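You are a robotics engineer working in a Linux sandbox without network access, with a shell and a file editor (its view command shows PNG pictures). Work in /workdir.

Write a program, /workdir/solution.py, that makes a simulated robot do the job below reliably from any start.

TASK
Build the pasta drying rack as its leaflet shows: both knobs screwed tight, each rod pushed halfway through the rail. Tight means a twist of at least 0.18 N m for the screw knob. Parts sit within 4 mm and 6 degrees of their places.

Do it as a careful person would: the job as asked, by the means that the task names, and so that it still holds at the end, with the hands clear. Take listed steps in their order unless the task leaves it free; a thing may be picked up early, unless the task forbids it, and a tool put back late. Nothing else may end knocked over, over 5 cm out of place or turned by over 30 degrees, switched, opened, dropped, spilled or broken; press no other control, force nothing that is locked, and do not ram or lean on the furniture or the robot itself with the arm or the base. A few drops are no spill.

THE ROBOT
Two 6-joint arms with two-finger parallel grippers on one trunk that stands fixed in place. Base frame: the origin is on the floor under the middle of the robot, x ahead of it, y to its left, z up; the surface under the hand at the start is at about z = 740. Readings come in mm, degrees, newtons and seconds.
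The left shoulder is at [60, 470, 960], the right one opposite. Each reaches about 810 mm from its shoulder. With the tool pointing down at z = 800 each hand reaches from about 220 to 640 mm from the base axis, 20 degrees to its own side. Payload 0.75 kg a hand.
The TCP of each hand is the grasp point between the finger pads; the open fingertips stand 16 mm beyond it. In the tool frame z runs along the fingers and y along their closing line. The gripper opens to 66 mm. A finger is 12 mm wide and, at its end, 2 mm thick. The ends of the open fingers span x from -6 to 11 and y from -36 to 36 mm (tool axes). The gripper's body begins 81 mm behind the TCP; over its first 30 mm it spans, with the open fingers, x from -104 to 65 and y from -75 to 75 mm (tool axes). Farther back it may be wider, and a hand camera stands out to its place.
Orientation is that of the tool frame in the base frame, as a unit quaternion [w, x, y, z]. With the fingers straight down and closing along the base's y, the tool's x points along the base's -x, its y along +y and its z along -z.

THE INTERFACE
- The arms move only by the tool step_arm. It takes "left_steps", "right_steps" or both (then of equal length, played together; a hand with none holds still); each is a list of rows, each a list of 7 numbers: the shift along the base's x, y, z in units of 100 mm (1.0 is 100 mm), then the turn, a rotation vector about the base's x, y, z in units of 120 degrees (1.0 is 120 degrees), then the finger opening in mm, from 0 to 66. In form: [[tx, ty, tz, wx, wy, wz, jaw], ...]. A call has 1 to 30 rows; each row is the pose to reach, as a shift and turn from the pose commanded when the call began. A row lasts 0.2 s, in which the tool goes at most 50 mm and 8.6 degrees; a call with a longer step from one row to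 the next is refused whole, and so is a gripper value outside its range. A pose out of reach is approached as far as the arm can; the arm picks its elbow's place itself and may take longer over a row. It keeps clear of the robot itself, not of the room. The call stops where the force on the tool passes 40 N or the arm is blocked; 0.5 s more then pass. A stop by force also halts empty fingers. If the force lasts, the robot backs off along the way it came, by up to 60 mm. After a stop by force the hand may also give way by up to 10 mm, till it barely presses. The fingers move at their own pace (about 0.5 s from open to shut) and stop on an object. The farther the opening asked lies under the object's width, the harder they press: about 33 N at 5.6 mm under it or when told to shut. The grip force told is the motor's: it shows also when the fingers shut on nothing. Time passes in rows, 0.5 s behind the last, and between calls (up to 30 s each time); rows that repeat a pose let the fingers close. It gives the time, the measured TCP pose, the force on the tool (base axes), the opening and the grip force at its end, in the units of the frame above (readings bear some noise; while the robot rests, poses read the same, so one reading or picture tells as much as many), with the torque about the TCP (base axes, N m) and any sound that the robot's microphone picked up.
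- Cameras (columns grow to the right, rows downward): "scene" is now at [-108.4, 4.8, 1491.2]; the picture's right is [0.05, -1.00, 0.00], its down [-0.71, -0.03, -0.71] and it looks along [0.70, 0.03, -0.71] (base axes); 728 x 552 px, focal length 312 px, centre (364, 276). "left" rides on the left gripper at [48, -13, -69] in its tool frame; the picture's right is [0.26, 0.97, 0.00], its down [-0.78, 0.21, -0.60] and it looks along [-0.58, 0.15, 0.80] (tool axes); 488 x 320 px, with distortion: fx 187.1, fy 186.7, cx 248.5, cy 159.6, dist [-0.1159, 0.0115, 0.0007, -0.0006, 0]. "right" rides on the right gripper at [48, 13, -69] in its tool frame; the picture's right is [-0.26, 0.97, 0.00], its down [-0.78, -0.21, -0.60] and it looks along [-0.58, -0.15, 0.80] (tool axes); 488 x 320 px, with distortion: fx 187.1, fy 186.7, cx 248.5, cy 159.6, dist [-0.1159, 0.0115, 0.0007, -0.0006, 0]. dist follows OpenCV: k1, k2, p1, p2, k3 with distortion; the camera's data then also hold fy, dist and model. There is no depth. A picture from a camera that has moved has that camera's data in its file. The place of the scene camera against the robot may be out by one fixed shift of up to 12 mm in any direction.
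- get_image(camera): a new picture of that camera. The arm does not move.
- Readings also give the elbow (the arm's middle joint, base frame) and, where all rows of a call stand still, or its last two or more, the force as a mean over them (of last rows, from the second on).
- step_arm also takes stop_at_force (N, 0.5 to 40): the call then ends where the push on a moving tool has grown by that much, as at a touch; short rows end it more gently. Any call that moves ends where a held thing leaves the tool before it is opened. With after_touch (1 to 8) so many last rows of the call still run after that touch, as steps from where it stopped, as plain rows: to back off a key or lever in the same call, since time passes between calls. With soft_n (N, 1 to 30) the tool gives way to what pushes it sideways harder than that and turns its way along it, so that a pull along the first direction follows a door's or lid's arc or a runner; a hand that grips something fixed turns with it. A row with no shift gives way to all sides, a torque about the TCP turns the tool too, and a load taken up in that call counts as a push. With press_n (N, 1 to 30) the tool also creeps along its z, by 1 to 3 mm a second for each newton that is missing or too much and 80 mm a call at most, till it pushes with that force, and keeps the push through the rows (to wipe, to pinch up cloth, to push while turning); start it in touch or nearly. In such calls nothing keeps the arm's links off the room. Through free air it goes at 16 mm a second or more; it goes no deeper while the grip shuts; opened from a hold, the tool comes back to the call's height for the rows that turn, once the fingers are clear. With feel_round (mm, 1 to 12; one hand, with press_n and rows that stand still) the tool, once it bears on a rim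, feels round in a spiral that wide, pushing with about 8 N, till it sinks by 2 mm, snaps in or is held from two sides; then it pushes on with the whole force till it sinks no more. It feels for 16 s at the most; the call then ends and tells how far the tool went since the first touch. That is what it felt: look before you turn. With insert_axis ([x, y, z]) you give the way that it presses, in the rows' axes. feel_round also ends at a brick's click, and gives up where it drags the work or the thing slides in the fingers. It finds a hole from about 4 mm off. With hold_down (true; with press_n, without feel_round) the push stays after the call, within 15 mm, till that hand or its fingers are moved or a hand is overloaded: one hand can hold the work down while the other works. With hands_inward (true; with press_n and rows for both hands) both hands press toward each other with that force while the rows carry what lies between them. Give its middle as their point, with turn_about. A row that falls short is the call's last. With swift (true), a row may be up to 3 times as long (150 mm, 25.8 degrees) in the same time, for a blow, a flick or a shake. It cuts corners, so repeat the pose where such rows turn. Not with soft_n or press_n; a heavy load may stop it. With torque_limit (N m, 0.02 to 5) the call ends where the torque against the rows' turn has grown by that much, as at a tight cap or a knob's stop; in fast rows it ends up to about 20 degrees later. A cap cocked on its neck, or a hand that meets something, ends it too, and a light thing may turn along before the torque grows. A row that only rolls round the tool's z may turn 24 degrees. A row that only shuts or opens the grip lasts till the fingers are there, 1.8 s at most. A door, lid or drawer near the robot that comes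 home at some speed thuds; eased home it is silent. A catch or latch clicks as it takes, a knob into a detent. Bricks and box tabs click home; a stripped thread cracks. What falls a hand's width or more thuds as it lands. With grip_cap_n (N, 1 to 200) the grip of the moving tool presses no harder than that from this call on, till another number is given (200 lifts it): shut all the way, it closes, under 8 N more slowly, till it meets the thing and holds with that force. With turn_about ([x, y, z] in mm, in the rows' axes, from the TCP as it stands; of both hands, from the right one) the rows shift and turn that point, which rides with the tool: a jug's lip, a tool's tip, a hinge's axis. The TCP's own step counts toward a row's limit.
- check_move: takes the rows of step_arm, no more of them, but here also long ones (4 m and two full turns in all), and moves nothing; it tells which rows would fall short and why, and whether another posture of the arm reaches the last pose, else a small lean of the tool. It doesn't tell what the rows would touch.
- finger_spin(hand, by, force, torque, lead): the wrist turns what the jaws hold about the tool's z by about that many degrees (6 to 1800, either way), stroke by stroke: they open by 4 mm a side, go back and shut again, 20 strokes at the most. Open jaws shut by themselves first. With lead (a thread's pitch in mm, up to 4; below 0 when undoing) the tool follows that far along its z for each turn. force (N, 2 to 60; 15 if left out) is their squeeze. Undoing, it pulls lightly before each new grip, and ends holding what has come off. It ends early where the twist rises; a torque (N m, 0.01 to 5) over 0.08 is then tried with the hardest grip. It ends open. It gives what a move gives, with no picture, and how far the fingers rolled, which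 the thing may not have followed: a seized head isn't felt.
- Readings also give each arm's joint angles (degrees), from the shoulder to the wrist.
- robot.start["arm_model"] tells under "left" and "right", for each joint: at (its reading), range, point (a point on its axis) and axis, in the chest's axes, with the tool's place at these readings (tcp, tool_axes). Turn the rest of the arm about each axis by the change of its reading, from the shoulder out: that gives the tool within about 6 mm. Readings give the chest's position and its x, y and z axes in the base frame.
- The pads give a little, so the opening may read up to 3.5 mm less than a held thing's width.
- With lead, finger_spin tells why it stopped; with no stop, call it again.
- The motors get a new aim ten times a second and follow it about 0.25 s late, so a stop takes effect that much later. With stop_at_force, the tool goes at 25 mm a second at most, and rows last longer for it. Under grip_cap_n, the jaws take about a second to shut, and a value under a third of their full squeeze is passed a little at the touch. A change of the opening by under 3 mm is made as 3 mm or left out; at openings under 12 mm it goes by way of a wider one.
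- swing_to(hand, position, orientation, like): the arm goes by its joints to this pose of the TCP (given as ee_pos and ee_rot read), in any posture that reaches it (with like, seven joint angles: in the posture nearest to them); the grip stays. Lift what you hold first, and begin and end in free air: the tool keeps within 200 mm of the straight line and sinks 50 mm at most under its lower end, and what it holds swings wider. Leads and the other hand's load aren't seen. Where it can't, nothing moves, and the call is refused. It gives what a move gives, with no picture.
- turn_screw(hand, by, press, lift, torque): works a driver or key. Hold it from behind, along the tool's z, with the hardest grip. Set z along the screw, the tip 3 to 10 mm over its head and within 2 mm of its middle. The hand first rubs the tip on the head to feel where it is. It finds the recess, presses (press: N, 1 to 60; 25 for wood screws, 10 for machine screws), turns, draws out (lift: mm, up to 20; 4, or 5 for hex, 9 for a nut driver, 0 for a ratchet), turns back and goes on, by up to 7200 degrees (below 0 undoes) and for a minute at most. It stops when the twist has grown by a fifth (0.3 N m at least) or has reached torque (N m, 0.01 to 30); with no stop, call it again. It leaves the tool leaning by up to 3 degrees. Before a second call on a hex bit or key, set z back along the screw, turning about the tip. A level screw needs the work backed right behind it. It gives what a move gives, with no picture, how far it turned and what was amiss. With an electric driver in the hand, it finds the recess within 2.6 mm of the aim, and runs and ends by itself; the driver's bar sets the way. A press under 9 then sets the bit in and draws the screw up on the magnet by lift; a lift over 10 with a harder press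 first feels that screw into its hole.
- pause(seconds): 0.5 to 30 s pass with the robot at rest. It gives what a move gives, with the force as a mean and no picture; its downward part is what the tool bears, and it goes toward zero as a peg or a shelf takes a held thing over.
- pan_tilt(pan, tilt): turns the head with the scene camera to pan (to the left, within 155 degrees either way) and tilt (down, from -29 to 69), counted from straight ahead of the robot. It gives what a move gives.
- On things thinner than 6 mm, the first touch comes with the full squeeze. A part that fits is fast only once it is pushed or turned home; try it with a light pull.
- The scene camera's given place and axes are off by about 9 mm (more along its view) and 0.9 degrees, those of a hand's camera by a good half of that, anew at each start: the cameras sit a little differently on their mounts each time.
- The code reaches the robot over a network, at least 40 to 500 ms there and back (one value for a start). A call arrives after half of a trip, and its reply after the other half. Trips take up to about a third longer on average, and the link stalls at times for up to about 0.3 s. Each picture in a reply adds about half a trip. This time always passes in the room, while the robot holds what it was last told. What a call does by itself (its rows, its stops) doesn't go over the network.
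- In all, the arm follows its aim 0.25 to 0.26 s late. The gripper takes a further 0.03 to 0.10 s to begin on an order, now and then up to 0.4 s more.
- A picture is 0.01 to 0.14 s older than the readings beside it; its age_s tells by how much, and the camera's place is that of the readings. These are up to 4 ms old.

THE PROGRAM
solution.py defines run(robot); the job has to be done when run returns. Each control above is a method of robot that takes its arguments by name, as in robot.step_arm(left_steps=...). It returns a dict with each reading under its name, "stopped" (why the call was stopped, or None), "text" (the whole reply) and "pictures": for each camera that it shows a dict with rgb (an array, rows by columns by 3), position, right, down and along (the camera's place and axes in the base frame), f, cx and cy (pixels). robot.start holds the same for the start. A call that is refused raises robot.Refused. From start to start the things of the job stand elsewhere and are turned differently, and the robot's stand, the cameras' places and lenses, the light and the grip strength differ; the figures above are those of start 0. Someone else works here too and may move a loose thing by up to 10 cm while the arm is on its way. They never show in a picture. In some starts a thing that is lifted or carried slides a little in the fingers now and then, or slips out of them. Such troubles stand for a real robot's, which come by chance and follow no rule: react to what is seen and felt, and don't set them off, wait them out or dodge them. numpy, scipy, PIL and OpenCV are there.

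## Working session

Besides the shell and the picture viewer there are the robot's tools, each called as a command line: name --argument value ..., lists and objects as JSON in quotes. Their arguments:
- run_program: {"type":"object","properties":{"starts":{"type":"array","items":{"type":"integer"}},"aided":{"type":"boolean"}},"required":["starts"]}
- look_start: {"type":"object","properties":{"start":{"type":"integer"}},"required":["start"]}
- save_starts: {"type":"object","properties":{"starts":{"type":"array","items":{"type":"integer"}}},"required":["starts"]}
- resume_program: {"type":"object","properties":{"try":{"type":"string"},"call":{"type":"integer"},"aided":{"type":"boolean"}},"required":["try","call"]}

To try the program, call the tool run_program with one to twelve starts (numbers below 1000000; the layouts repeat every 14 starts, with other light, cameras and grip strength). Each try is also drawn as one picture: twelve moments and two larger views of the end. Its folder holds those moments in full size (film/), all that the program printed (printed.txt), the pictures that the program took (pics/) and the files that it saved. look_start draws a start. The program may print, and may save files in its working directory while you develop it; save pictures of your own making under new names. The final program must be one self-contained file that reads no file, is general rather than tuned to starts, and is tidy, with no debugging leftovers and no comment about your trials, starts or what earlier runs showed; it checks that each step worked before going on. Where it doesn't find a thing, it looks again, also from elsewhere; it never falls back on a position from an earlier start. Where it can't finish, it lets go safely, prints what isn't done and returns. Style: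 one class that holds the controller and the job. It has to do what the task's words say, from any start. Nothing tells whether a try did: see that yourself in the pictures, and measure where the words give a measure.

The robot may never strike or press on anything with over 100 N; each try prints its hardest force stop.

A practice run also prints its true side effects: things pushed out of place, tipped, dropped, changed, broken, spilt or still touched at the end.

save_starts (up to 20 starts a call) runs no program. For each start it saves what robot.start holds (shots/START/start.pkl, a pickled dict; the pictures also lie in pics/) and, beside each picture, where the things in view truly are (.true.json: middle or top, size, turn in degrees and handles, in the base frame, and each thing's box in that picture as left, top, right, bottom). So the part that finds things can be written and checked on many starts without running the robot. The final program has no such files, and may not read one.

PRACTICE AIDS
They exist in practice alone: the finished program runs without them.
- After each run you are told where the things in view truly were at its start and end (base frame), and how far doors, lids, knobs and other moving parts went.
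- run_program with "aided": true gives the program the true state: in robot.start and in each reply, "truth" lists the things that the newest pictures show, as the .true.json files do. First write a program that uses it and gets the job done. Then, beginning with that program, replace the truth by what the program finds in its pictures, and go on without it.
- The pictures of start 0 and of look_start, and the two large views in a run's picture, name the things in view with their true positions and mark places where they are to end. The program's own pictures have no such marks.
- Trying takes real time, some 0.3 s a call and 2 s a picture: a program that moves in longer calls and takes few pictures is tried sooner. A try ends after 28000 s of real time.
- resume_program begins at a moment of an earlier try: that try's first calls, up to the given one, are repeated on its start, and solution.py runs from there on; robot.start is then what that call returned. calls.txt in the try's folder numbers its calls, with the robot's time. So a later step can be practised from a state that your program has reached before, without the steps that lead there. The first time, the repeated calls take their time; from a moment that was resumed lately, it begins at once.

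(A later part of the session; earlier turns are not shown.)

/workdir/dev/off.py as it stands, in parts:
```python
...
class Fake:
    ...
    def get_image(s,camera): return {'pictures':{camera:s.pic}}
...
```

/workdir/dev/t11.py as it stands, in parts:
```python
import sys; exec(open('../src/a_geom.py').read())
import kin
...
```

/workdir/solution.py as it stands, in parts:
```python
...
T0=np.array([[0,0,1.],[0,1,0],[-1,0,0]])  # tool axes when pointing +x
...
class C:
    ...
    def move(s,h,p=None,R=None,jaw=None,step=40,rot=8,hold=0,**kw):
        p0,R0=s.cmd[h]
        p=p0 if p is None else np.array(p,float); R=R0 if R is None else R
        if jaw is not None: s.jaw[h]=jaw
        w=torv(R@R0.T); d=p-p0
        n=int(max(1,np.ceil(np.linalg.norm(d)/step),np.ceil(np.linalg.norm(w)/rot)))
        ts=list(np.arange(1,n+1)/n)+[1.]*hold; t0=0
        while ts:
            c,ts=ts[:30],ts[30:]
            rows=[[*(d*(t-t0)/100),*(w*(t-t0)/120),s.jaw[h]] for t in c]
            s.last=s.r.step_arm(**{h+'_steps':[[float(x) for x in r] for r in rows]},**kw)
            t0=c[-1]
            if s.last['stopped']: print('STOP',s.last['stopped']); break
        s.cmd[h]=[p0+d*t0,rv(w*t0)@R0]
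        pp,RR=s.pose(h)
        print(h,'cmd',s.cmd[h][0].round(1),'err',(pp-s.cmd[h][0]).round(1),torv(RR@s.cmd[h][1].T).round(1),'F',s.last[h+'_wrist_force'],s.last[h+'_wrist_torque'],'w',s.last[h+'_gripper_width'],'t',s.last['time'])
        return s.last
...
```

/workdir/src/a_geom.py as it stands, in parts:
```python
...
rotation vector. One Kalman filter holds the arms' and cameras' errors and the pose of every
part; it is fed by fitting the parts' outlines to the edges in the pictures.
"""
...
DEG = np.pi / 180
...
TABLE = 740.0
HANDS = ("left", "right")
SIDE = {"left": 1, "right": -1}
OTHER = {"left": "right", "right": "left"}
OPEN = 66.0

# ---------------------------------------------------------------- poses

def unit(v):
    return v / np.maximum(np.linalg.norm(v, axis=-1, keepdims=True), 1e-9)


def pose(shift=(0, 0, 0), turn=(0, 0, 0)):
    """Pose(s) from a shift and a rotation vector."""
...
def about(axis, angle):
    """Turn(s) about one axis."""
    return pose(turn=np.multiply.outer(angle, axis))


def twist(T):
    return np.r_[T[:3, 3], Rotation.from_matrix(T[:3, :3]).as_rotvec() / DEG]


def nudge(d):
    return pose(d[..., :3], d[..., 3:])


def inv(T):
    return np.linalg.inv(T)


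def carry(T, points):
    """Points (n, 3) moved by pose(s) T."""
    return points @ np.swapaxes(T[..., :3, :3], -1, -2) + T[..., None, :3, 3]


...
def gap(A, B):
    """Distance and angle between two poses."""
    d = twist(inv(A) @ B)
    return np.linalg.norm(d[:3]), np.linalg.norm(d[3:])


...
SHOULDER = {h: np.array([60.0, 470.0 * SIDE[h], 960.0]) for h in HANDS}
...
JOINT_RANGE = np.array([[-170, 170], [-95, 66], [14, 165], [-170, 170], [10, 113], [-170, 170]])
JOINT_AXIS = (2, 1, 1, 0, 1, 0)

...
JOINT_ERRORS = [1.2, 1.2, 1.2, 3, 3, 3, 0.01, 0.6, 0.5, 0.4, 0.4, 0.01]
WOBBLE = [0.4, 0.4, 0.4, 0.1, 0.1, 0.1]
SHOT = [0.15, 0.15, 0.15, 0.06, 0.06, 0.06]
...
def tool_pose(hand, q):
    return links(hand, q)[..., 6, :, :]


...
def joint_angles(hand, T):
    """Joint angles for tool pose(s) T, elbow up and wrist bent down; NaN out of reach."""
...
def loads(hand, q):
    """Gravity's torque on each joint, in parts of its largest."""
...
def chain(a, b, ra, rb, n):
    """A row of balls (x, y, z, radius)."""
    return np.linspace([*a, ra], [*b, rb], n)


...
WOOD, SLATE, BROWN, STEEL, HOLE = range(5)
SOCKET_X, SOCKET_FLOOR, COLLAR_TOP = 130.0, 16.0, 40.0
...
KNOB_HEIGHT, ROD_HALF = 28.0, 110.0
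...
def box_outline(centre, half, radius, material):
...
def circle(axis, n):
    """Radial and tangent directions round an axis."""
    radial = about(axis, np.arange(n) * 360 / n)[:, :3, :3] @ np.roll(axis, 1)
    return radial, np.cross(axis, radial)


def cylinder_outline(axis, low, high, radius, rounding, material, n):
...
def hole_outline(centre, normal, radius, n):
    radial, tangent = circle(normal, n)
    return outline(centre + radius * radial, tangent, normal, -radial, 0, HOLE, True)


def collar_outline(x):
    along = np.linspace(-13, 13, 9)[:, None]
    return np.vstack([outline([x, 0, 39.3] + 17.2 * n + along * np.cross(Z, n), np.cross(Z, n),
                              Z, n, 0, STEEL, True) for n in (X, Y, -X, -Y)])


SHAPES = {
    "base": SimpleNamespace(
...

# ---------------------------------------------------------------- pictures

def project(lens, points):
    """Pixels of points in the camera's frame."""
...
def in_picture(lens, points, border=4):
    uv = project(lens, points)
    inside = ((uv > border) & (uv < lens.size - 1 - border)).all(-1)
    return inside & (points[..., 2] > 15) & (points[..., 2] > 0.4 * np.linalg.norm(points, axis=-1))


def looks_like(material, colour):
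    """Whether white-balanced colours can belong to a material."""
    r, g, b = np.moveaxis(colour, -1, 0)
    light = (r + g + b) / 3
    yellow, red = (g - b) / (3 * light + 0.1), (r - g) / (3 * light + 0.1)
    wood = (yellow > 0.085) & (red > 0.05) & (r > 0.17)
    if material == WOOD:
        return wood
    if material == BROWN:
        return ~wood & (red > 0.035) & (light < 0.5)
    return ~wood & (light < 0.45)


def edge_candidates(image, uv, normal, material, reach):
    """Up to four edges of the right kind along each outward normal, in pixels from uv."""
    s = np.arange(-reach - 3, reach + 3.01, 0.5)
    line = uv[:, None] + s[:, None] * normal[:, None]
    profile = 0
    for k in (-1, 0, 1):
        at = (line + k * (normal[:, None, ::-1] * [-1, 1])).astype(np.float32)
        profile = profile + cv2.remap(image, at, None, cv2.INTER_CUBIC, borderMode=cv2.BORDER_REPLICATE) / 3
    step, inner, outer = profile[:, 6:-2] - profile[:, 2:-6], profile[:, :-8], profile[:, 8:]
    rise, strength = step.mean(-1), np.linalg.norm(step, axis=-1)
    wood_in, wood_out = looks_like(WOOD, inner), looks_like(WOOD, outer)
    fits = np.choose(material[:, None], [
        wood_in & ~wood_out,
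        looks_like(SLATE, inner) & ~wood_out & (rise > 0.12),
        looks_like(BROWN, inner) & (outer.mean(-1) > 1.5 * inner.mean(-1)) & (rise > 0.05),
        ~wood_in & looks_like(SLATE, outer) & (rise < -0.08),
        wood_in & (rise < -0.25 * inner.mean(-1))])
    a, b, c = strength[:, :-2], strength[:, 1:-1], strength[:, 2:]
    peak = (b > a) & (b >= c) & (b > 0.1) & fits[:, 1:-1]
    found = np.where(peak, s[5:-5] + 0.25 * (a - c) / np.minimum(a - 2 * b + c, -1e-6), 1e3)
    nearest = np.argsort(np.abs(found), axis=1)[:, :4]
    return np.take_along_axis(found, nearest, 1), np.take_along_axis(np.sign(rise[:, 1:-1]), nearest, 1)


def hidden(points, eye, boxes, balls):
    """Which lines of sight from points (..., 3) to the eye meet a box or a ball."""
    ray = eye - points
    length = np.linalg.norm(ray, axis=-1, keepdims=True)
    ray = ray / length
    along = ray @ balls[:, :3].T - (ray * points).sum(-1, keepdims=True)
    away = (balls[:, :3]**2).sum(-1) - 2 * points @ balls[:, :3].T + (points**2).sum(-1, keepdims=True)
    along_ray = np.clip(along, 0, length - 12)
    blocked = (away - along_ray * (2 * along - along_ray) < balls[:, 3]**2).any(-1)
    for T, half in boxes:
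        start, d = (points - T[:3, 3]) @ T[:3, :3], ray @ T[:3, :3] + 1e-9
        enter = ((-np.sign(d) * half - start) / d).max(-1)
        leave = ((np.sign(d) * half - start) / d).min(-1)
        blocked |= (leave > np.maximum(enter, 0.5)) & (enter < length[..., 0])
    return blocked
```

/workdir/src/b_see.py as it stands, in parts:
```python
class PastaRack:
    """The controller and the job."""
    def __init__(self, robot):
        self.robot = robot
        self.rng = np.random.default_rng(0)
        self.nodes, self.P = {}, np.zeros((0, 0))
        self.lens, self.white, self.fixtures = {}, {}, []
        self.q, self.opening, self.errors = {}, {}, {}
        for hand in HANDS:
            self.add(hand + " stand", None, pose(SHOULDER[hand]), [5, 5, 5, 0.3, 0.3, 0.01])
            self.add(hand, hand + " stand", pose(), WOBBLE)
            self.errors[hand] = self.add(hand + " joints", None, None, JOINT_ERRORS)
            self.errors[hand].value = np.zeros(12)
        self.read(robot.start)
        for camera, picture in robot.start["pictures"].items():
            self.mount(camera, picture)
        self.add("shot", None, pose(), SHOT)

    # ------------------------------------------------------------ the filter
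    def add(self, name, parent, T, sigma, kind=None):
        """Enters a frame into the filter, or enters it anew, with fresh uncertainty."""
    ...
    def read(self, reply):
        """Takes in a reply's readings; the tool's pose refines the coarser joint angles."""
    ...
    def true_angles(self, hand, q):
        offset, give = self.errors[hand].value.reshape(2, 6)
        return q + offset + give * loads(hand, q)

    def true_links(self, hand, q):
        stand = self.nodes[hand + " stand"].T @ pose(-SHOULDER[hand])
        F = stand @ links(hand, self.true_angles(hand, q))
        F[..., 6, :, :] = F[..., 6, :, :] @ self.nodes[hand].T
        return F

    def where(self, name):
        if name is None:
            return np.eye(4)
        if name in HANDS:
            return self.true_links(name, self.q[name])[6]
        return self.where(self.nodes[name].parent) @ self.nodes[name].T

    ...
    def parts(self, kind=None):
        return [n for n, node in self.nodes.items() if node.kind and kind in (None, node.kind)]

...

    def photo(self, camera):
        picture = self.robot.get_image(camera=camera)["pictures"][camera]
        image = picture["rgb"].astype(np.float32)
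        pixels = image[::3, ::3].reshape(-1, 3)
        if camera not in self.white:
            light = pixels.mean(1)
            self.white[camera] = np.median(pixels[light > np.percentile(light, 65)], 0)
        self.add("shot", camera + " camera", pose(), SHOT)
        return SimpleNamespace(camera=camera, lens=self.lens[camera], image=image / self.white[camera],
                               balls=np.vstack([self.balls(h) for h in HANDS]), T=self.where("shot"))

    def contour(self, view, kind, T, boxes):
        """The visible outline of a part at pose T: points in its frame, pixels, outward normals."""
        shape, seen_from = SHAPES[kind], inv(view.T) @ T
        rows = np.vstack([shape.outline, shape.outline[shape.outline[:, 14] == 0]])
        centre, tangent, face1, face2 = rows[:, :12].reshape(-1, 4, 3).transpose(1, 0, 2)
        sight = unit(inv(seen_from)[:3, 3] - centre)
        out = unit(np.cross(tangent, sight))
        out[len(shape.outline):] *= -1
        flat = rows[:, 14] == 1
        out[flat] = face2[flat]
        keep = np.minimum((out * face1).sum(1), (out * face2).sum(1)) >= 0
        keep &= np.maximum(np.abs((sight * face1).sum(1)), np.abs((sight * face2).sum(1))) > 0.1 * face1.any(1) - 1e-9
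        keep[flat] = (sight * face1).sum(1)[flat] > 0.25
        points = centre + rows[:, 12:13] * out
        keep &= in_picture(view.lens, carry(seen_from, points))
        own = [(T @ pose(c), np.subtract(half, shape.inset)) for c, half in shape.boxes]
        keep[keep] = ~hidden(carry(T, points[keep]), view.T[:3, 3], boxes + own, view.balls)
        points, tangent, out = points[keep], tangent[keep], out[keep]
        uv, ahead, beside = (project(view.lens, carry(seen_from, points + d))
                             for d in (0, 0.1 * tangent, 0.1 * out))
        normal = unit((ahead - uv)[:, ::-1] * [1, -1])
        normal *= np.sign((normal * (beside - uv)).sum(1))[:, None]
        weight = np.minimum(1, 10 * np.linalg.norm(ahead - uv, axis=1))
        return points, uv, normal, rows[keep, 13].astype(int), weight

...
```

View /workdir/dev/m.png

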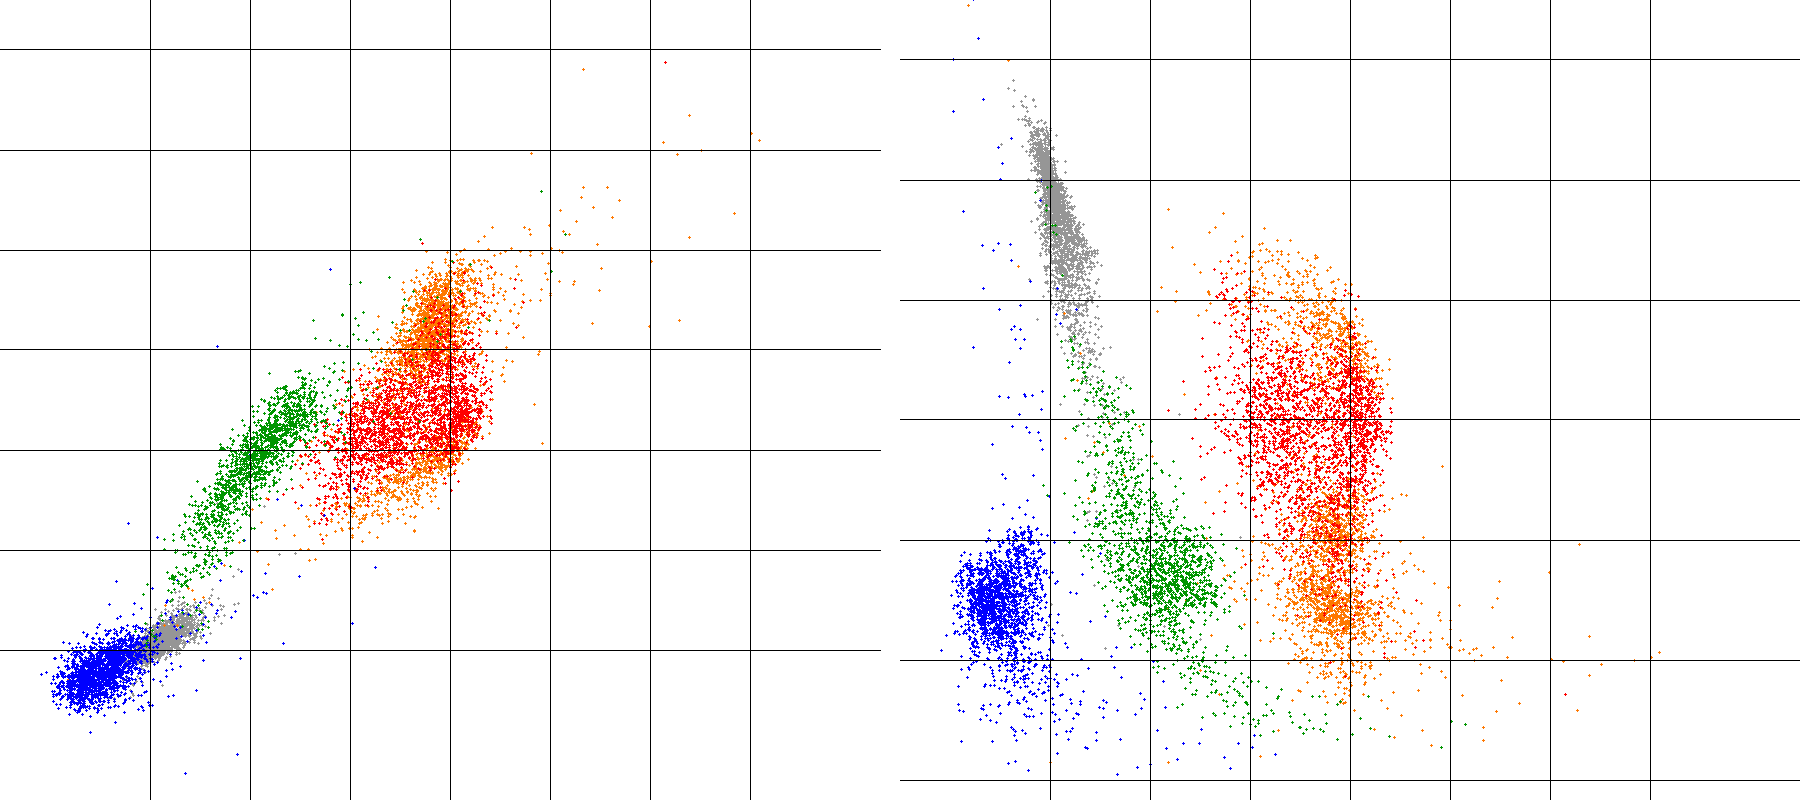

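```bash
cd /workdir; python3 - <<'E'
s=open('src/a_geom.py').read()
a=s.index('    wood = (yellow > 0.085)'); b=s.index('def edge_candidates')
s=s[:a]+'''    wood = (yellow > 0.11 - 0.075 * light) & (red > 0.035) & (r > 0.15)
    if material == WOOD:
        return wood
    if material == BROWN:
        return ~wood & (red > 0.045) & (light < 0.55)
    return (np.abs(red + 0.01) < 0.06) & (np.abs(yellow) < 0.08) & (light < 0.5)


'''+s[b:]
a=s.index('SHAPES = {'); b=s.index('# ---------------------------------------------------------------- pictures')
s=s[:a]+'''def lattice(xs, ys, zs):
    return np.stack(np.meshgrid(xs, ys, zs), -1).reshape(-1, 3).astype(float)


# For each kind of part: how many there are, boxes that hold it, balls that cover it, points inside
# it, the ways it can lie on the table (the first is the usual one), and its outline.
SHAPES = {
    "base": SimpleNamespace(
        count=1, material=SLATE, inset=3,
        boxes=[((0, 0, 8), (155, 55, 8))] + [((s * SOCKET_X, 0, 28), (17, 17, 11)) for s in (-1, 1)],
        balls=np.zeros((0, 4)),
        inside=lattice(np.linspace(-149, 149, 9), (-49, -32, 32, 49), [9]),
        lies=[pose()],
        outline=np.vstack([box_outline(9.3 * Z, (155, 55, 9.3), 5.5, SLATE),
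                           collar_outline(SOCKET_X), collar_outline(-SOCKET_X)])),
    "rail": SimpleNamespace(
        count=1, material=WOOD, inset=1,
        boxes=[((0, 0, 0), (148, 13, 12))],
        balls=chain(-137 * X, 137 * X, 16, 16, 15),
        inside=lattice(np.linspace(-143, 143, 9), (-7, 7), (-5, 7)),
        lies=[pose(12 * Z), pose(13 * Z, 90 * X)],
        outline=np.vstack([box_outline(0 * Z, (148, 13, 12), 0.3, WOOD)]
                          + [hole_outline(s * SOCKET_X * X + 12 * n, n, 3.5, 8)
                             for s in (-1, 1) for n in (Z, -Z)])),
    "post": SimpleNamespace(
        count=2, material=WOOD, inset=1,
        boxes=[((0, 0, 75), (13, 13, 75)), ((0, 0, 167.5), (3, 3, 17.5))],
        balls=chain(14 * Z, 172 * Z, 17, 16, 9),
        inside=lattice((-7, 7), (-7, 7), np.linspace(6, 144, 8)),
        lies=[pose(), pose((-75, 0, 13), 90 * Y)],
        outline=box_outline(75 * Z, (13, 13, 75), 1.2, WOOD)),
    "rod": SimpleNamespace(
        count=7, material=WOOD, inset=2.5,
        boxes=[((0, 0, 0), (ROD_HALF, 6, 6))],
        balls=chain(-104 * X, 104 * X, 7, 7, 17),
        inside=lattice(np.linspace(-107, 107, 15), (-1.5, 1.5), [1]),
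        lies=[pose(18 * Z), pose(6 * Z), pose(22 * Z)],
        outline=cylinder_outline(X, -ROD_HALF, ROD_HALF, 6, 1.5, WOOD, 16)),
    "knob": SimpleNamespace(
        count=2, material=BROWN, inset=4.5,
        boxes=[((0, 0, 21), (16, 16, 7)), ((0, 0, 7), (10, 10, 7))],
        balls=np.array([[0, 0, 16, 18.0]]),
        inside=np.vstack([12 * circle(Z, 12)[0] + 22 * Z, 5 * circle(Z, 6)[0] + 10 * Z, [25 * Z]]),
        lies=[pose(), pose(28 * Z, 180 * X), pose((-15, 0, 9.5), 70 * Y)],
        outline=np.vstack([cylinder_outline(Z, 14, 28, 16, 2.5, BROWN, 36),
                           cylinder_outline(Z, 0, 16, 10, 1, BROWN, 24)])),
}


'''+s[b:]
s=s.replace('''def hidden(points''','''def rays(lens):
    """Directions, in the camera's frame, of every second pixel."""
    uv = lattice(*(np.arange(0, n, 2) + 0.5 for n in lens.size), [0])[:, :2]
    xy = (uv - lens.centre) / lens.focal
    for _ in range(25):
        xy += (uv - project(lens, np.c_[xy, np.ones(len(xy))] * 10)) / lens.focal
    return unit(np.c_[xy, np.ones(len(xy))])


def hidden(points''')
s=s.replace('''# ---------------------------------------------------------------- poses
''','''PLATFORM = (np.array([[1, 0, 0, -110], [0, 1, 0, 0], [0, 0, 1, TABLE], [0, 0, 0, 1]]), np.array([290, 700, 95]))


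class Setback(Exception):
    """A step did not work out and has to be tried afresh."""


# ---------------------------------------------------------------- poses
''')
s=s.replace('''WOBBLE = [''','''SAG = np.array([0, 1.6, 0.6, 0.2, 0.2, 0])
FRICTION = np.array([0.17, 0.3, 0.15, 0.15, 0.2, 0.3])
LOAD_FRICTION = np.array([0, 0.9, 0.35, 0.1, 0.1, 0])
WOBBLE = [''')
open('src/a_geom.py','w').write(s)

s=open('src/b_see.py').read()
s=s.replace('''        self.lens, self.white, self.fixtures = {}, {}, []
''','''        self.lens, self.white, self.fixtures = {}, {}, {"platform": PLATFORM}
        self.aim, self.jaw = {}, {hand: OPEN for hand in HANDS}
        self.heading = {hand: np.ones(6, int) for hand in HANDS}
        self.trim = {hand: np.zeros((2, 6)) for hand in HANDS}
        self.done = {}
''')
s=s.replace('''        for camera, picture in robot.start["pictures"].items():
            self.mount(camera, picture)
        self.add("shot", None, pose(), SHOT)
''','')
a=s.index('    def photo('); b=s.index('    def contour(')
s=s[:a]+'''    def photo(self, camera):
        """A picture, white-balanced on the bare table."""
        picture = self.robot.get_image(camera=camera)["pictures"][camera]
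        if camera not in self.lens:
            self.mount(camera, picture)
        self.add("shot", camera + " camera", pose(), SHOT)
        view = SimpleNamespace(lens=self.lens[camera], T=self.where("shot"),
                               balls=np.vstack([self.balls(h) for h in HANDS]))
        table = lattice(np.arange(240, 760, 15), np.arange(-400, 500, 15), [TABLE])
        table = carry(inv(view.T), table[~hidden(table, view.T[:3, 3], self.boxes(self.parts(), 10), view.balls)])
        u, v = project(view.lens, table[in_picture(view.lens, table)]).astype(int).T
        if len(u) > 60 or camera not in self.white:
            colours = picture["rgb"][v, u].astype(np.float32)
            self.white[camera] = np.median(colours[colours.sum(1) >= np.median(colours.sum(1))], 0)
        view.image = picture["rgb"] / self.white[camera]
        return view

'''+s[b:]
s=s.replace("[n for n, node in self.nodes.items() if node.kind and kind in (None, node.kind)]","[n for n, node in self.nodes.items() if node.kind and kind in (None, node.kind)]")
s+='''
    def look(self, camera, names=None):
        view = self.photo(camera)
        view.fits = self.track(view, self.parts() if names is None else names)
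        return view

    def evidence(self, view, material, known):
        """For each pixel, how much it speaks for a part of this material that isn't known yet."""
        eye = view.T[:3, 3]
        far = eye + 2000 * rays(view.lens) @ view.T[:3, :3].T

        def covered(boxes, balls):
            mask = np.concatenate([hidden(chunk, eye, boxes, balls) for chunk in np.array_split(far, 20)])
            mask = mask.reshape(view.lens.size[::-1] // 2).astype(np.uint8)
            return cv2.resize(mask, tuple(view.lens.size), interpolation=cv2.INTER_NEAREST) > 0

        alike = [n for n in known if SHAPES[self.nodes[n].kind].material == material]
        dark = [] if material == WOOD else [self.fixtures[n] for n in ("platform", "rod rest") if n in self.fixtures]
        value = np.where(covered(self.boxes(known, 2), view.balls[:0]), 0, -1.5)
        value[looks_like(material, view.image)] = 1
        value[covered(self.boxes(alike, 3) + dark, view.balls)] = 0
        return cv2.GaussianBlur(value, (0, 0), 0.7)

    def search(self, kind, views, count, lies):
        """Poses of up to so many parts of a kind that these pictures show and the filter lacks."""
        shape, known = SHAPES[kind], self.parts()
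        maps = [self.evidence(view, shape.material, known) for view in views]

        def support(points):
            total = 0
            for view, value in zip(views, maps):
                local = carry(inv(view.T), points.reshape(-1, 3))
                uv = np.clip(project(view.lens, local).round().astype(int), 0, view.lens.size - 1)
                total = total + value[uv[:, 1], uv[:, 0]] * in_picture(view.lens, local, 0)
            return total.reshape(points.shape[:-1])

        guesses = []
        for lie in lies:
            spots = lattice(np.arange(190, 820, 3), np.arange(-600, 700, 3), [TABLE])
            spots = spots[np.argsort(-support(spots + carry(lie, shape.inside).mean(0)))[:2500]]
            x = np.c_[np.repeat(spots, 12, 0), self.rng.uniform(-180, 180, 12 * len(spots))]
            for spread in (3, 2, 1, 1):
                T = pose(x[:, :3], x[:, 3:] * Z) @ lie
                score = support(carry(T, shape.inside)).mean(1)
                cell = np.round(np.c_[x[:, :2] / 12, x[:, 3] % 180 / 20])
                order = np.argsort(-score)
                best = order[np.sort(np.unique(cell[order], axis=0, return_index=True)[1])[:300]]
                x = np.vstack([x[best], np.repeat(x[best], 20, 0)
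                               + spread * self.rng.normal(size=(20 * len(best), 4)) * [1, 1, 0, 1.5]])
            guesses += [(score[k], T[k]) for k in best if score[k] > 0.3]

        def clash(A, B, within):
            a, b = carry(A, shape.inside), carry(B, shape.inside)
            return (np.linalg.norm(a[:, None] - b, axis=-1).min(1) < within).mean() > 0.4

        tried, fitted = [], []
        for _, T in sorted(guesses, key=lambda g: -g[0]):
            if len(tried) < 5 + 3 * count and not any(clash(T, other, 8) for other in tried):
                tried.append(T)
                for view in views + views:
                    fit = self.fit(view, kind, T, self.resting(T, 2.5), self.boxes(known, 1.5))
                    T = fit.T if fit.share > 0.45 else T
                fits = [self.fit(view, kind, T, self.resting(T, 2.5), self.boxes(known, 1.5)) for view in views]
                if max(f.share * (f.matched >= 20) for f in fits) > 0.6:
                    fitted.append((sum(1.5 * f.matched - 0.5 * f.shown for f in fits), T))
        found = []
        for score, T in sorted(fitted, key=lambda g: -g[0]):
            if score > 0 and len(found) < count and not any(clash(T, other, 14) for other in found):
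                found.append(T)
        return found

    @staticmethod
    def resting(T, sigma, level=0.05):
        """Covariance, in its own frame, of a part that lies on the table at about this pose."""
        turn = np.kron(np.eye(2), T[:3, :3].T)
        return turn @ np.diag(np.square([sigma, sigma, level, level, level, sigma])) @ turn.T
'''
open('src/b_see.py','w').write(s)
E
cat > src/c_move.py <<'E'

    # ------------------------------------------------------------ moving

    def reach(self, hand, T):
        """The readings at which the tool truly has the pose(s) T; NaN where it can't."""
        stand = self.nodes[hand + " stand"].T @ pose(-SHOULDER[hand])
        true = joint_angles(hand, inv(stand) @ T @ inv(self.nodes[hand].T))
        q = 2 * true - self.true_angles(hand, np.nan_to_num(true))
        within = ((q > JOINT_RANGE[:, 0]) & (q < JOINT_RANGE[:, 1])).all(-1, keepdims=True)
        return np.where(within, q, np.nan)

    def load(self, hand):
        """Balls that cover what a hand holds, in its tool frame."""
        for name in self.parts():
            node = self.nodes[name]
            if node.parent == hand:
                balls = SHAPES[node.kind].balls
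                return np.c_[carry(node.T, balls[:, :3]), balls[:, 3]]
        return None

    def obstacles(self, hand, ignore=()):
        names = [n for n in self.parts() if n not in ignore and self.nodes[n].parent != hand]
        return self.boxes(names) + [box for n, box in self.fixtures.items() if n not in ignore]

    def clearance(self, hand, q, boxes, opening=None, load=None, partner=True):
        """The free space round an arm at joint angles q. Its body also stays above low clutter."""
        balls = self.balls(hand, q, opening, load)[..., 5:, :]
        centres, radii = balls[..., :3], balls[..., 3]
        free = centres[..., 2] - TABLE - np.where(radii >= 20, 30, -8)
        for T, half in boxes:
            outside = np.abs((centres - T[:3, 3]) @ T[:3, :3]) - half
            free = np.minimum(free, np.linalg.norm(np.maximum(outside, 0), axis=-1))
        if partner:
            other = self.balls(OTHER[hand])
            squared = (centres**2).sum(-1)[..., None] - 2 * centres @ other[:, :3].T + (other[:, :3]**2).sum(-1)
            free = np.minimum(free, (np.sqrt(np.abs(squared)) - other[:, 3]).min(-1) - 12)
        return (free - radii).min(-1)

    @staticmethod
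    def effort(dq):
        """Roughly the seconds that a change of the joint angles takes."""
        return np.linalg.norm(dq * [1, 1, 0.8, 0.9, 0.9, 0.9], axis=-1) / 35

    def route(self, hand, goal, ignore=()):
        """A path of joint angles to the goal that keeps clear of everything, or None."""
        start, boxes, load = self.q[hand], self.obstacles(hand, ignore), self.load(hand)
        ends = self.clearance(hand, np.array([start, goal]), boxes, load=load)
        options = [np.array([start, goal])]
        for size in self.rng.uniform(0.1, 1, 400)**1.5:
            at = [[0.5], [0, 1], [0.2, 0.8], [0], [1]][self.rng.integers(5)]
            lift = np.array([0, -35, -12, 0, 0, 0]) * self.rng.uniform(0.3, 1.3, 6)
            via = start + np.outer(at, goal - start)
            via += size * (lift + self.rng.normal(size=via.shape) * [14, 8, 14, 12, 15, 15])
            options.append(np.vstack([start, np.clip(via, *JOINT_RANGE.T), goal]))
        for corners in sorted(options, key=lambda c: self.effort(np.diff(c, axis=0)).sum()):
            path = np.vstack([np.linspace(a, b, int(self.effort(b - a) / 0.07) + 2)[1:]
                              for a, b in zip(corners, corners[1:])])
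            gone = np.cumsum(self.effort(np.diff(path, axis=0, prepend=start[None])))
            need = np.minimum(25, np.minimum(ends[0] + 25 * gone, ends[1] + 25 * (gone[-1] - gone))) - 4
            if all((self.clearance(hand, path[k], boxes, load=load) >= need[k]).all()
                   for k in (np.s_[::4], np.s_[:])):
                return path
        return None

    def lag(self, hand, q, heading):
        """How far the soft joints rest from their aim, having last moved in these directions."""
        load = loads(hand, q)
        return (SAG * load - (2 * heading - 1) * (FRICTION + LOAD_FRICTION * np.abs(load))
                + self.trim[hand][heading, np.arange(6)])

    def send(self, hand, poses, **options):
        """Plays commanded poses as rows; tells whether they all ran."""
        while len(poses):
            start = self.aim[hand]
            turns = Rotation.from_matrix(poses[:30, :3, :3] @ start[:3, :3].T).as_rotvec() / DEG
            n = np.r_[np.linalg.norm(turns, axis=1) > 160, True].argmax()
            rows = np.c_[(poses[:n, :3, 3] - start[:3, 3]) / 100, turns[:n] / 120, np.full(n, self.jaw[hand])]
            self.read(self.robot.step_arm(**{hand + "_steps": rows.tolist()}, **options))
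            self.aim[hand], poses = poses[n - 1], poses[n:]
            if self.reply["stopped"]:
                self.aim[hand] = tool_pose(hand, self.q[hand])
                return False
        return True

    def drive(self, hand, path, pace=44.0, free=True):
        """Follows joint angles at a pace (mm a row), aiming ahead of the joints' friction."""
        heading, passed, aims = self.heading[hand], self.q[hand], []
        for q in path:
            turned = np.abs(q - passed) > [0.06, 0.12, 0.15, 0.2, 0.2, 0.2]
            heading, passed = np.where(turned, q > passed, heading), np.where(turned, q, passed)
            aims.append(q - self.lag(hand, q, heading))
        self.heading[hand] = heading
        aims, wanted = tool_pose(hand, np.array(aims)), tool_pose(hand, np.vstack([self.q[hand], path]))
        rows, last, mark = [], self.aim[hand], 0
        for k, aim in enumerate(aims):
            if k + 1 < len(aims):
                distance, angle = gap(last, aims[k + 1])
                if distance < 46 and angle < 8 and gap(wanted[mark], wanted[k + 2])[0] < pace:
                    continue
            d = twist(inv(last) @ aim)
            n = int(max(np.linalg.norm(d[:3]) / 46, np.linalg.norm(d[3:]) / 8)) + 1
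            rows += list(last @ nudge(np.outer(np.arange(1, n + 1) / n, d)))
            last, mark = aim, k + 1
        if not self.send(hand, np.array(rows + [last])):
            return False
        if free:
            self.trim[hand][heading, np.arange(6)] += 0.6 * np.clip(self.q[hand] - path[-1], -1, 1)
        return True

    def travel(self, hand, goal, ignore=()):
        """Goes to joint angles by a free path, sending the other arm home if it is in the way."""
        path = self.route(hand, goal, ignore)
        if path is None and self.load(OTHER[hand]) is None:
            self.go_home(OTHER[hand])
            path = self.route(hand, goal, ignore)
        if path is None or not self.drive(hand, path):
            raise Setback(f"the {hand} arm found no free way")

    def go_home(self, hand):
        path = self.route(hand, HOME)
        if path is None or not self.drive(hand, path):
            raise Setback(f"the {hand} arm found no free way home")

    def glide(self, hand, goal, pace=10.0, free=True):
        """Moves the tool in a straight line to a true pose."""
        start = self.where(hand)
        d = twist(inv(start) @ goal)
        n = int(max(np.linalg.norm(d[:3]) / min(pace, 10), np.linalg.norm(d[3:]) / 2)) + 1
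        path = self.reach(hand, start @ nudge(np.outer(np.arange(1, n + 1) / n, d)))
        path = path[~np.isnan(path[:, 0])]
        return len(path) > 0 and self.drive(hand, path, pace, free)

    def settle(self, hand, goal, within=(1.0, 1.0, 2.0), tries=4):
        """Corrects the tool's pose till it is so near the goal along the base's axes."""
        for _ in range(tries):
            T = self.where(hand)
            if (np.abs(goal[:3, 3] - T[:3, 3]) < within).all() and gap(T, goal)[1] < 0.8:
                return
            self.glide(hand, goal)

    def set_jaw(self, hand, opening):
        self.jaw[hand] = opening
        self.send(hand, np.array([self.aim[hand]]))

    def viewpoints(self, hand, points, distance, elevation, margin, weights=1.0, ignore=()):
        """Random free postures for looking at points, and the share of them that each one shows."""
        n, centre = 1500, points.mean(0)
        R = (about(Z, self.rng.uniform(-180, 180, n)) @ about(Y, 90 + self.rng.uniform(*elevation, n))
             @ about(Z, self.rng.uniform(-180, 180, n)))
        sight = about(Y, -self.rng.uniform(8, 28, n))[:, :3, 2] * self.rng.uniform(*distance, (n, 1))
        mount = self.nodes[hand + " camera"].T
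        q = self.reach(hand, pose(centre) @ R @ pose(-sight - mount[:3, 3]))
        q = q[~np.isnan(q[:, 0])]
        q = q[np.argsort(self.effort(q - self.q[hand]))][:250]
        q = q[self.clearance(hand, q, self.obstacles(hand), OPEN) > margin][:120]
        boxes = self.boxes([n for n in self.parts() if n not in ignore])
        other, shares = self.balls(OTHER[hand]), []
        for T, balls in zip(self.true_links(hand, q)[:, 6] @ mount, self.balls(hand, q, OPEN)):
            shown = in_picture(self.lens[hand], carry(inv(T), points), 20)
            shown &= ~hidden(points, T[:3, 3], boxes, np.vstack([balls, other]))
            shares.append(np.average(shown, weights=weights * np.ones(len(points))))
        return q, np.array(shares)

    def visit(self, hand, q, scores):
        """Goes to the best of these postures that there is a way to."""
        for k in np.argsort(-scores)[:4]:
            path = self.route(hand, q[k])
            if path is not None:
                return self.drive(hand, path)
        return False
E
cat > src/d_job.py <<'E'

    # ------------------------------------------------------------ getting to know the scene

    def wake_up(self):
        """Lifts both hands and takes them out of the head camera's way."""
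        for hand in HANDS:
            self.aim[hand] = tool_pose(hand, self.q[hand])
            rise = np.linspace(0, max(1, 1080 - self.aim[hand][2, 3]), 5)[1:]
            self.send(hand, pose(np.outer(rise, Z)) @ self.aim[hand])
        for hand in HANDS:
            self.swing(hand, HOME)
        self.read(self.robot.pan_tilt(pan=4, tilt=50))

    def swing(self, hand, q):
        """Goes by the joints to a posture; afterwards the commanded pose is known exactly."""
        T = tool_pose(hand, q)
        *xyz, w = Rotation.from_matrix(T[:3, :3]).as_quat().tolist()
        self.read(self.robot.swing_to(hand=hand, position=T[:3, 3].tolist(), orientation=[w, *xyz],
                                      like=np.insert(q, 2, 0).tolist()))
        self.aim[hand] = tool_pose(hand, self.q[hand]) if self.reply["stopped"] else T

    def enter(self, kind, views, lies):
        """Searches pictures for the parts of a kind that are still missing."""
        missing = [n for n in (f"{kind} {k + 1}" for k in range(SHAPES[kind].count)) if n not in self.parts()]
        for name, T in zip(missing, self.search(kind, views, len(missing), lies) if missing else []):
            self.add(name, None, T, self.resting(T, 4, 0.5 if kind == "rod" else 0.05), kind)

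    def tour(self, hand, points, weights, distance, stops, visited):
        """Looks at points from postures that differ much, which calibrates the arm."""
        views = []
        for _ in range(stops):
            q, shares = self.viewpoints(hand, points, distance, (40, 90), 35, weights)
            novelty = np.min([self.effort(q - old) for old in visited], 0)
            if self.visit(hand, q, shares + 0.2 * np.minimum(novelty, 2.5) - 0.03 * self.effort(q - self.q[hand])):
                visited.append(self.q[hand])
                views.append(self.look(hand))
        return views

    def survey(self):
        """Finds all the parts, and calibrates arms and cameras on them."""
        self.fixtures["unknown"] = (pose((600, 0, TABLE)), np.array([400, 1000, 250]))
        views = [self.photo("scene")]
        self.enter("base", views, SHAPES["base"].lies)
        self.track(views[0], self.parts())
        visited = {hand: [HOME] for hand in HANDS}
        for hand in HANDS:
            self.look(hand)
            base = carry(self.where("base 1"), SHAPES["base"].inside) + 15 * Z
            table = lattice(np.arange(300, 750, 80), SIDE[hand] * np.arange(80, 500, 80), [TABLE + 20])
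            weights = np.r_[np.full(len(base), 2), np.ones(len(table))]
            views += self.tour(hand, np.vstack([base, table]), weights, (380, 520), 2, visited[hand])
            self.go_home(hand)
        for kind in SHAPES:
            self.enter(kind, views, SHAPES[kind].lies[:1])
            if kind == "rod" and self.parts("rod"):
                rods = np.array([self.where(n) for n in self.parts("rod")])
                self.fixtures["rod rest"] = (pose(rods[:, :3, 3].mean(0) - 9 * Z - rods[0, :3, 3]) @ rods[0],
                                             np.array([78, 112, 9]))
        self.look("scene")
        del self.fixtures["unknown"]
        for side in (-1, 1):
            far = max([720] + [carry(self.where(n), SHAPES[self.nodes[n].kind].inside)[:, 0].max()
                               for n in self.parts() if side * self.where(n)[1, 3] > 0])
            self.fixtures[f"back {side}"] = (pose((far + 250, 500 * side, TABLE)), np.array([200, 500, 290]))
        for hand in HANDS:
            points = carry(self.where("base 1"), SHAPES["base"].inside) + 15 * Z
            self.tour(hand, points, 1.0, (220, 340), 3, visited[hand])
            self.go_home(hand)

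    def run(self):
        self.wake_up()
        self.survey()


def run(robot):
    PastaRack(robot).run()
E
python3 - <<'E'
s=open('/workdir/src/a_geom.py').read()
s=s.replace("JOINT_AXIS = (2","HOME = np.array([10.0, -20, 90, 0, 90, 0])\nJOINT_AXIS = (2")
open('/workdir/src/a_geom.py','w').write(s)
E
cat > dev/harness.py <<'E'

# ================= dev harness
import pickle as _pk, time as _time, base64 as _b64, traceback as _tb, copy as _copy
np.set_printoptions(suppress=True,linewidth=250,precision=1)
_LOG=open('log.txt','w')
def log(*a):
    print(*a,file=_LOG); _LOG.flush()
class _Robot:
    def __init__(s,r): s.r=r; s.n=_CALL0; s.start=r.start; s.Refused=r.Refused; s.truth=None
    def __getattr__(s,k):
        f=getattr(s.r,k)
        def g(**kw):
            s.n+=1; r=f(**kw)
            if k=='get_image': s.pic=r['pictures'][kw['camera']]; s.truth=r.get('truth')
            else:
                odd=[l for l in r['text'].split('\n') if not l.startswith(('time','left_','right_','chest','head','left joints','right joints'))]
                if odd or r.get('stopped'): log(f'   #{s.n} {k} TEXT',odd)
            return r
        return g
_SKIP=('robot','photos','moves')
class Dev(PastaRack):
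    def state(s): return _pk.dumps({k:({a:b for a,b in v.items() if a not in('pictures','truth')} if k=='reply' else v) for k,v in s.__dict__.items() if k not in _SKIP})
    def mark(s,tag):
        log(f'== CHECKPOINT {tag} call {s.robot.n} t={s.reply["time"]}'); open(f'ck_{s.robot.n}.pkl','wb').write(s.state())
    def photo(s,camera):
        st=s.state(); v=super().photo(camera); v.camera=camera; v.n=s.robot.n
        pic=dict(s.robot.pic); pic['rgb']=cv2.imencode('.png',pic['rgb'])[1]
        _pk.dump(dict(camera=camera,state=st,pic=pic,truth=s.robot.truth),open(f'ph_{v.n:03d}.pkl','wb')); return v
    def track(s,view,names):
        before={n:s.where(n) for n in names}; T0=view.T
        r=super().track(view,names); _pk.dump((view.T,view.balls,r),open(f'fit_{view.n:03d}.pkl','wb'))
        log(f' #{view.n} look {view.camera} dcam',twist(inv(T0)@view.T),' '.join(f"{n.replace(' ','')}:{x.matched}/{x.shown}{'' if x.seen else '!'}"+(f"({gap(before[n],s.where(n))[0]:.1f}mm,{gap(before[n],s.where(n))[1]:.1f}d)" if max(gap(before[n],s.where(n)))>.7 else '') for n,x in r.items() if x.shown))
        return r
    def drive(s,hand,path,*a,**k):
        q0=s.q[hand]; t0=s.reply['time']; r=super().drive(hand,path,*a,**k); q=s.q[hand]
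        e=s.where(hand)[:3,3]-s.true_links(hand,path[-1])[6,:3,3]
        s.moves.append((hand,q0,path[-1],q,joint_angles(hand,s.aim[hand]),s.heading[hand].copy(),k.get('free',a[1] if len(a)>1 else True)))
        log(f' #{s.robot.n} drive {hand} t={s.reply["time"]} ({s.reply["time"]-t0:.1f}) at',s.where(hand)[:3,3],'err',e,'dq',q-path[-1],'F',s.reply[hand+'_wrist_force'],'w',s.opening[hand],'' if r else 'STOPPED')
        return r
    def search(s,kind,views,count,lies):
        t=_time.time(); r=super().search(kind,views,count,lies); log(f' search {kind} {len(r)}/{count} in {_time.time()-t:.1f}s',*[twist(T)[[0,1,2,5]] for T in r]); return r
def _wrap(name):
    f=getattr(PastaRack,name)
    def g(s,*a,**k):
        s.mark(name+' '+' '.join(x for x in a if isinstance(x,str))); return f(s,*a,**k)
    setattr(Dev,name,g)
for _n in _MARKS:
    if hasattr(PastaRack,_n): _wrap(_n)
def run(robot):
    t=_time.time(); r=_Robot(robot)
    if _STATE:
        d=Dev.__new__(Dev); d.__dict__.update(_pk.loads(_b64.b64decode(_STATE))); d.robot=r
    else: d=Dev(r)
    d.moves=[]
    try: _main(d)
    except Exception: log(_tb.format_exc()); print(_tb.format_exc()[-600:])
    d.mark('end'); _pk.dump(d.moves,open('moves.pkl','wb'))
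    for n in d.parts(): log(n,twist(d.where(n)))
    print('real',round(_time.time()-t),'cpu',round(_time.process_time()))
E
cat > dev/build.py <<'E'
# build.py [exp.py] [checkpoint.pkl]  -> solution.py with dev harness;  build.py final -> clean
import sys,glob,base64,os,re
R=os.path.dirname(os.path.abspath(__file__))+'/..'
src=''.join(open(f).read() for f in sorted(glob.glob(R+'/src/[a-z]_*.py')))
if sys.argv[1:]!=['final']:
    exp=[a for a in sys.argv[1:] if a.endswith('.py')]; ck=[a for a in sys.argv[1:] if a.endswith('.pkl')]
    src+=f"\n_STATE={base64.b64encode(open(ck[0],'rb').read()) if ck else None!r}\n_CALL0={int(re.findall(r'ck_(\d+)',ck[0])[0]) if ck else 0}\n_MARKS='survey move_base fetch insert tighten relocate recover verify'.split()\n"
    src+=open(R+'/dev/harness.py').read()+(open(exp[0]).read() if exp else '\ndef _main(d): d.run()\n')
open(R+'/solution.py','w').write(src); compile(src,'s','exec')
E
python3 dev/build.py; cd dev; python3 -c "
from off import *
print(tool_pose('left',HOME))"
```

```text
[[  -0.93    0.17    0.34  358.95]
 [   0.16    0.98   -0.06  417.29]
 [  -0.34    0.     -0.94 1177.22]
 [   0.      0.      0.      1.  ]]
```

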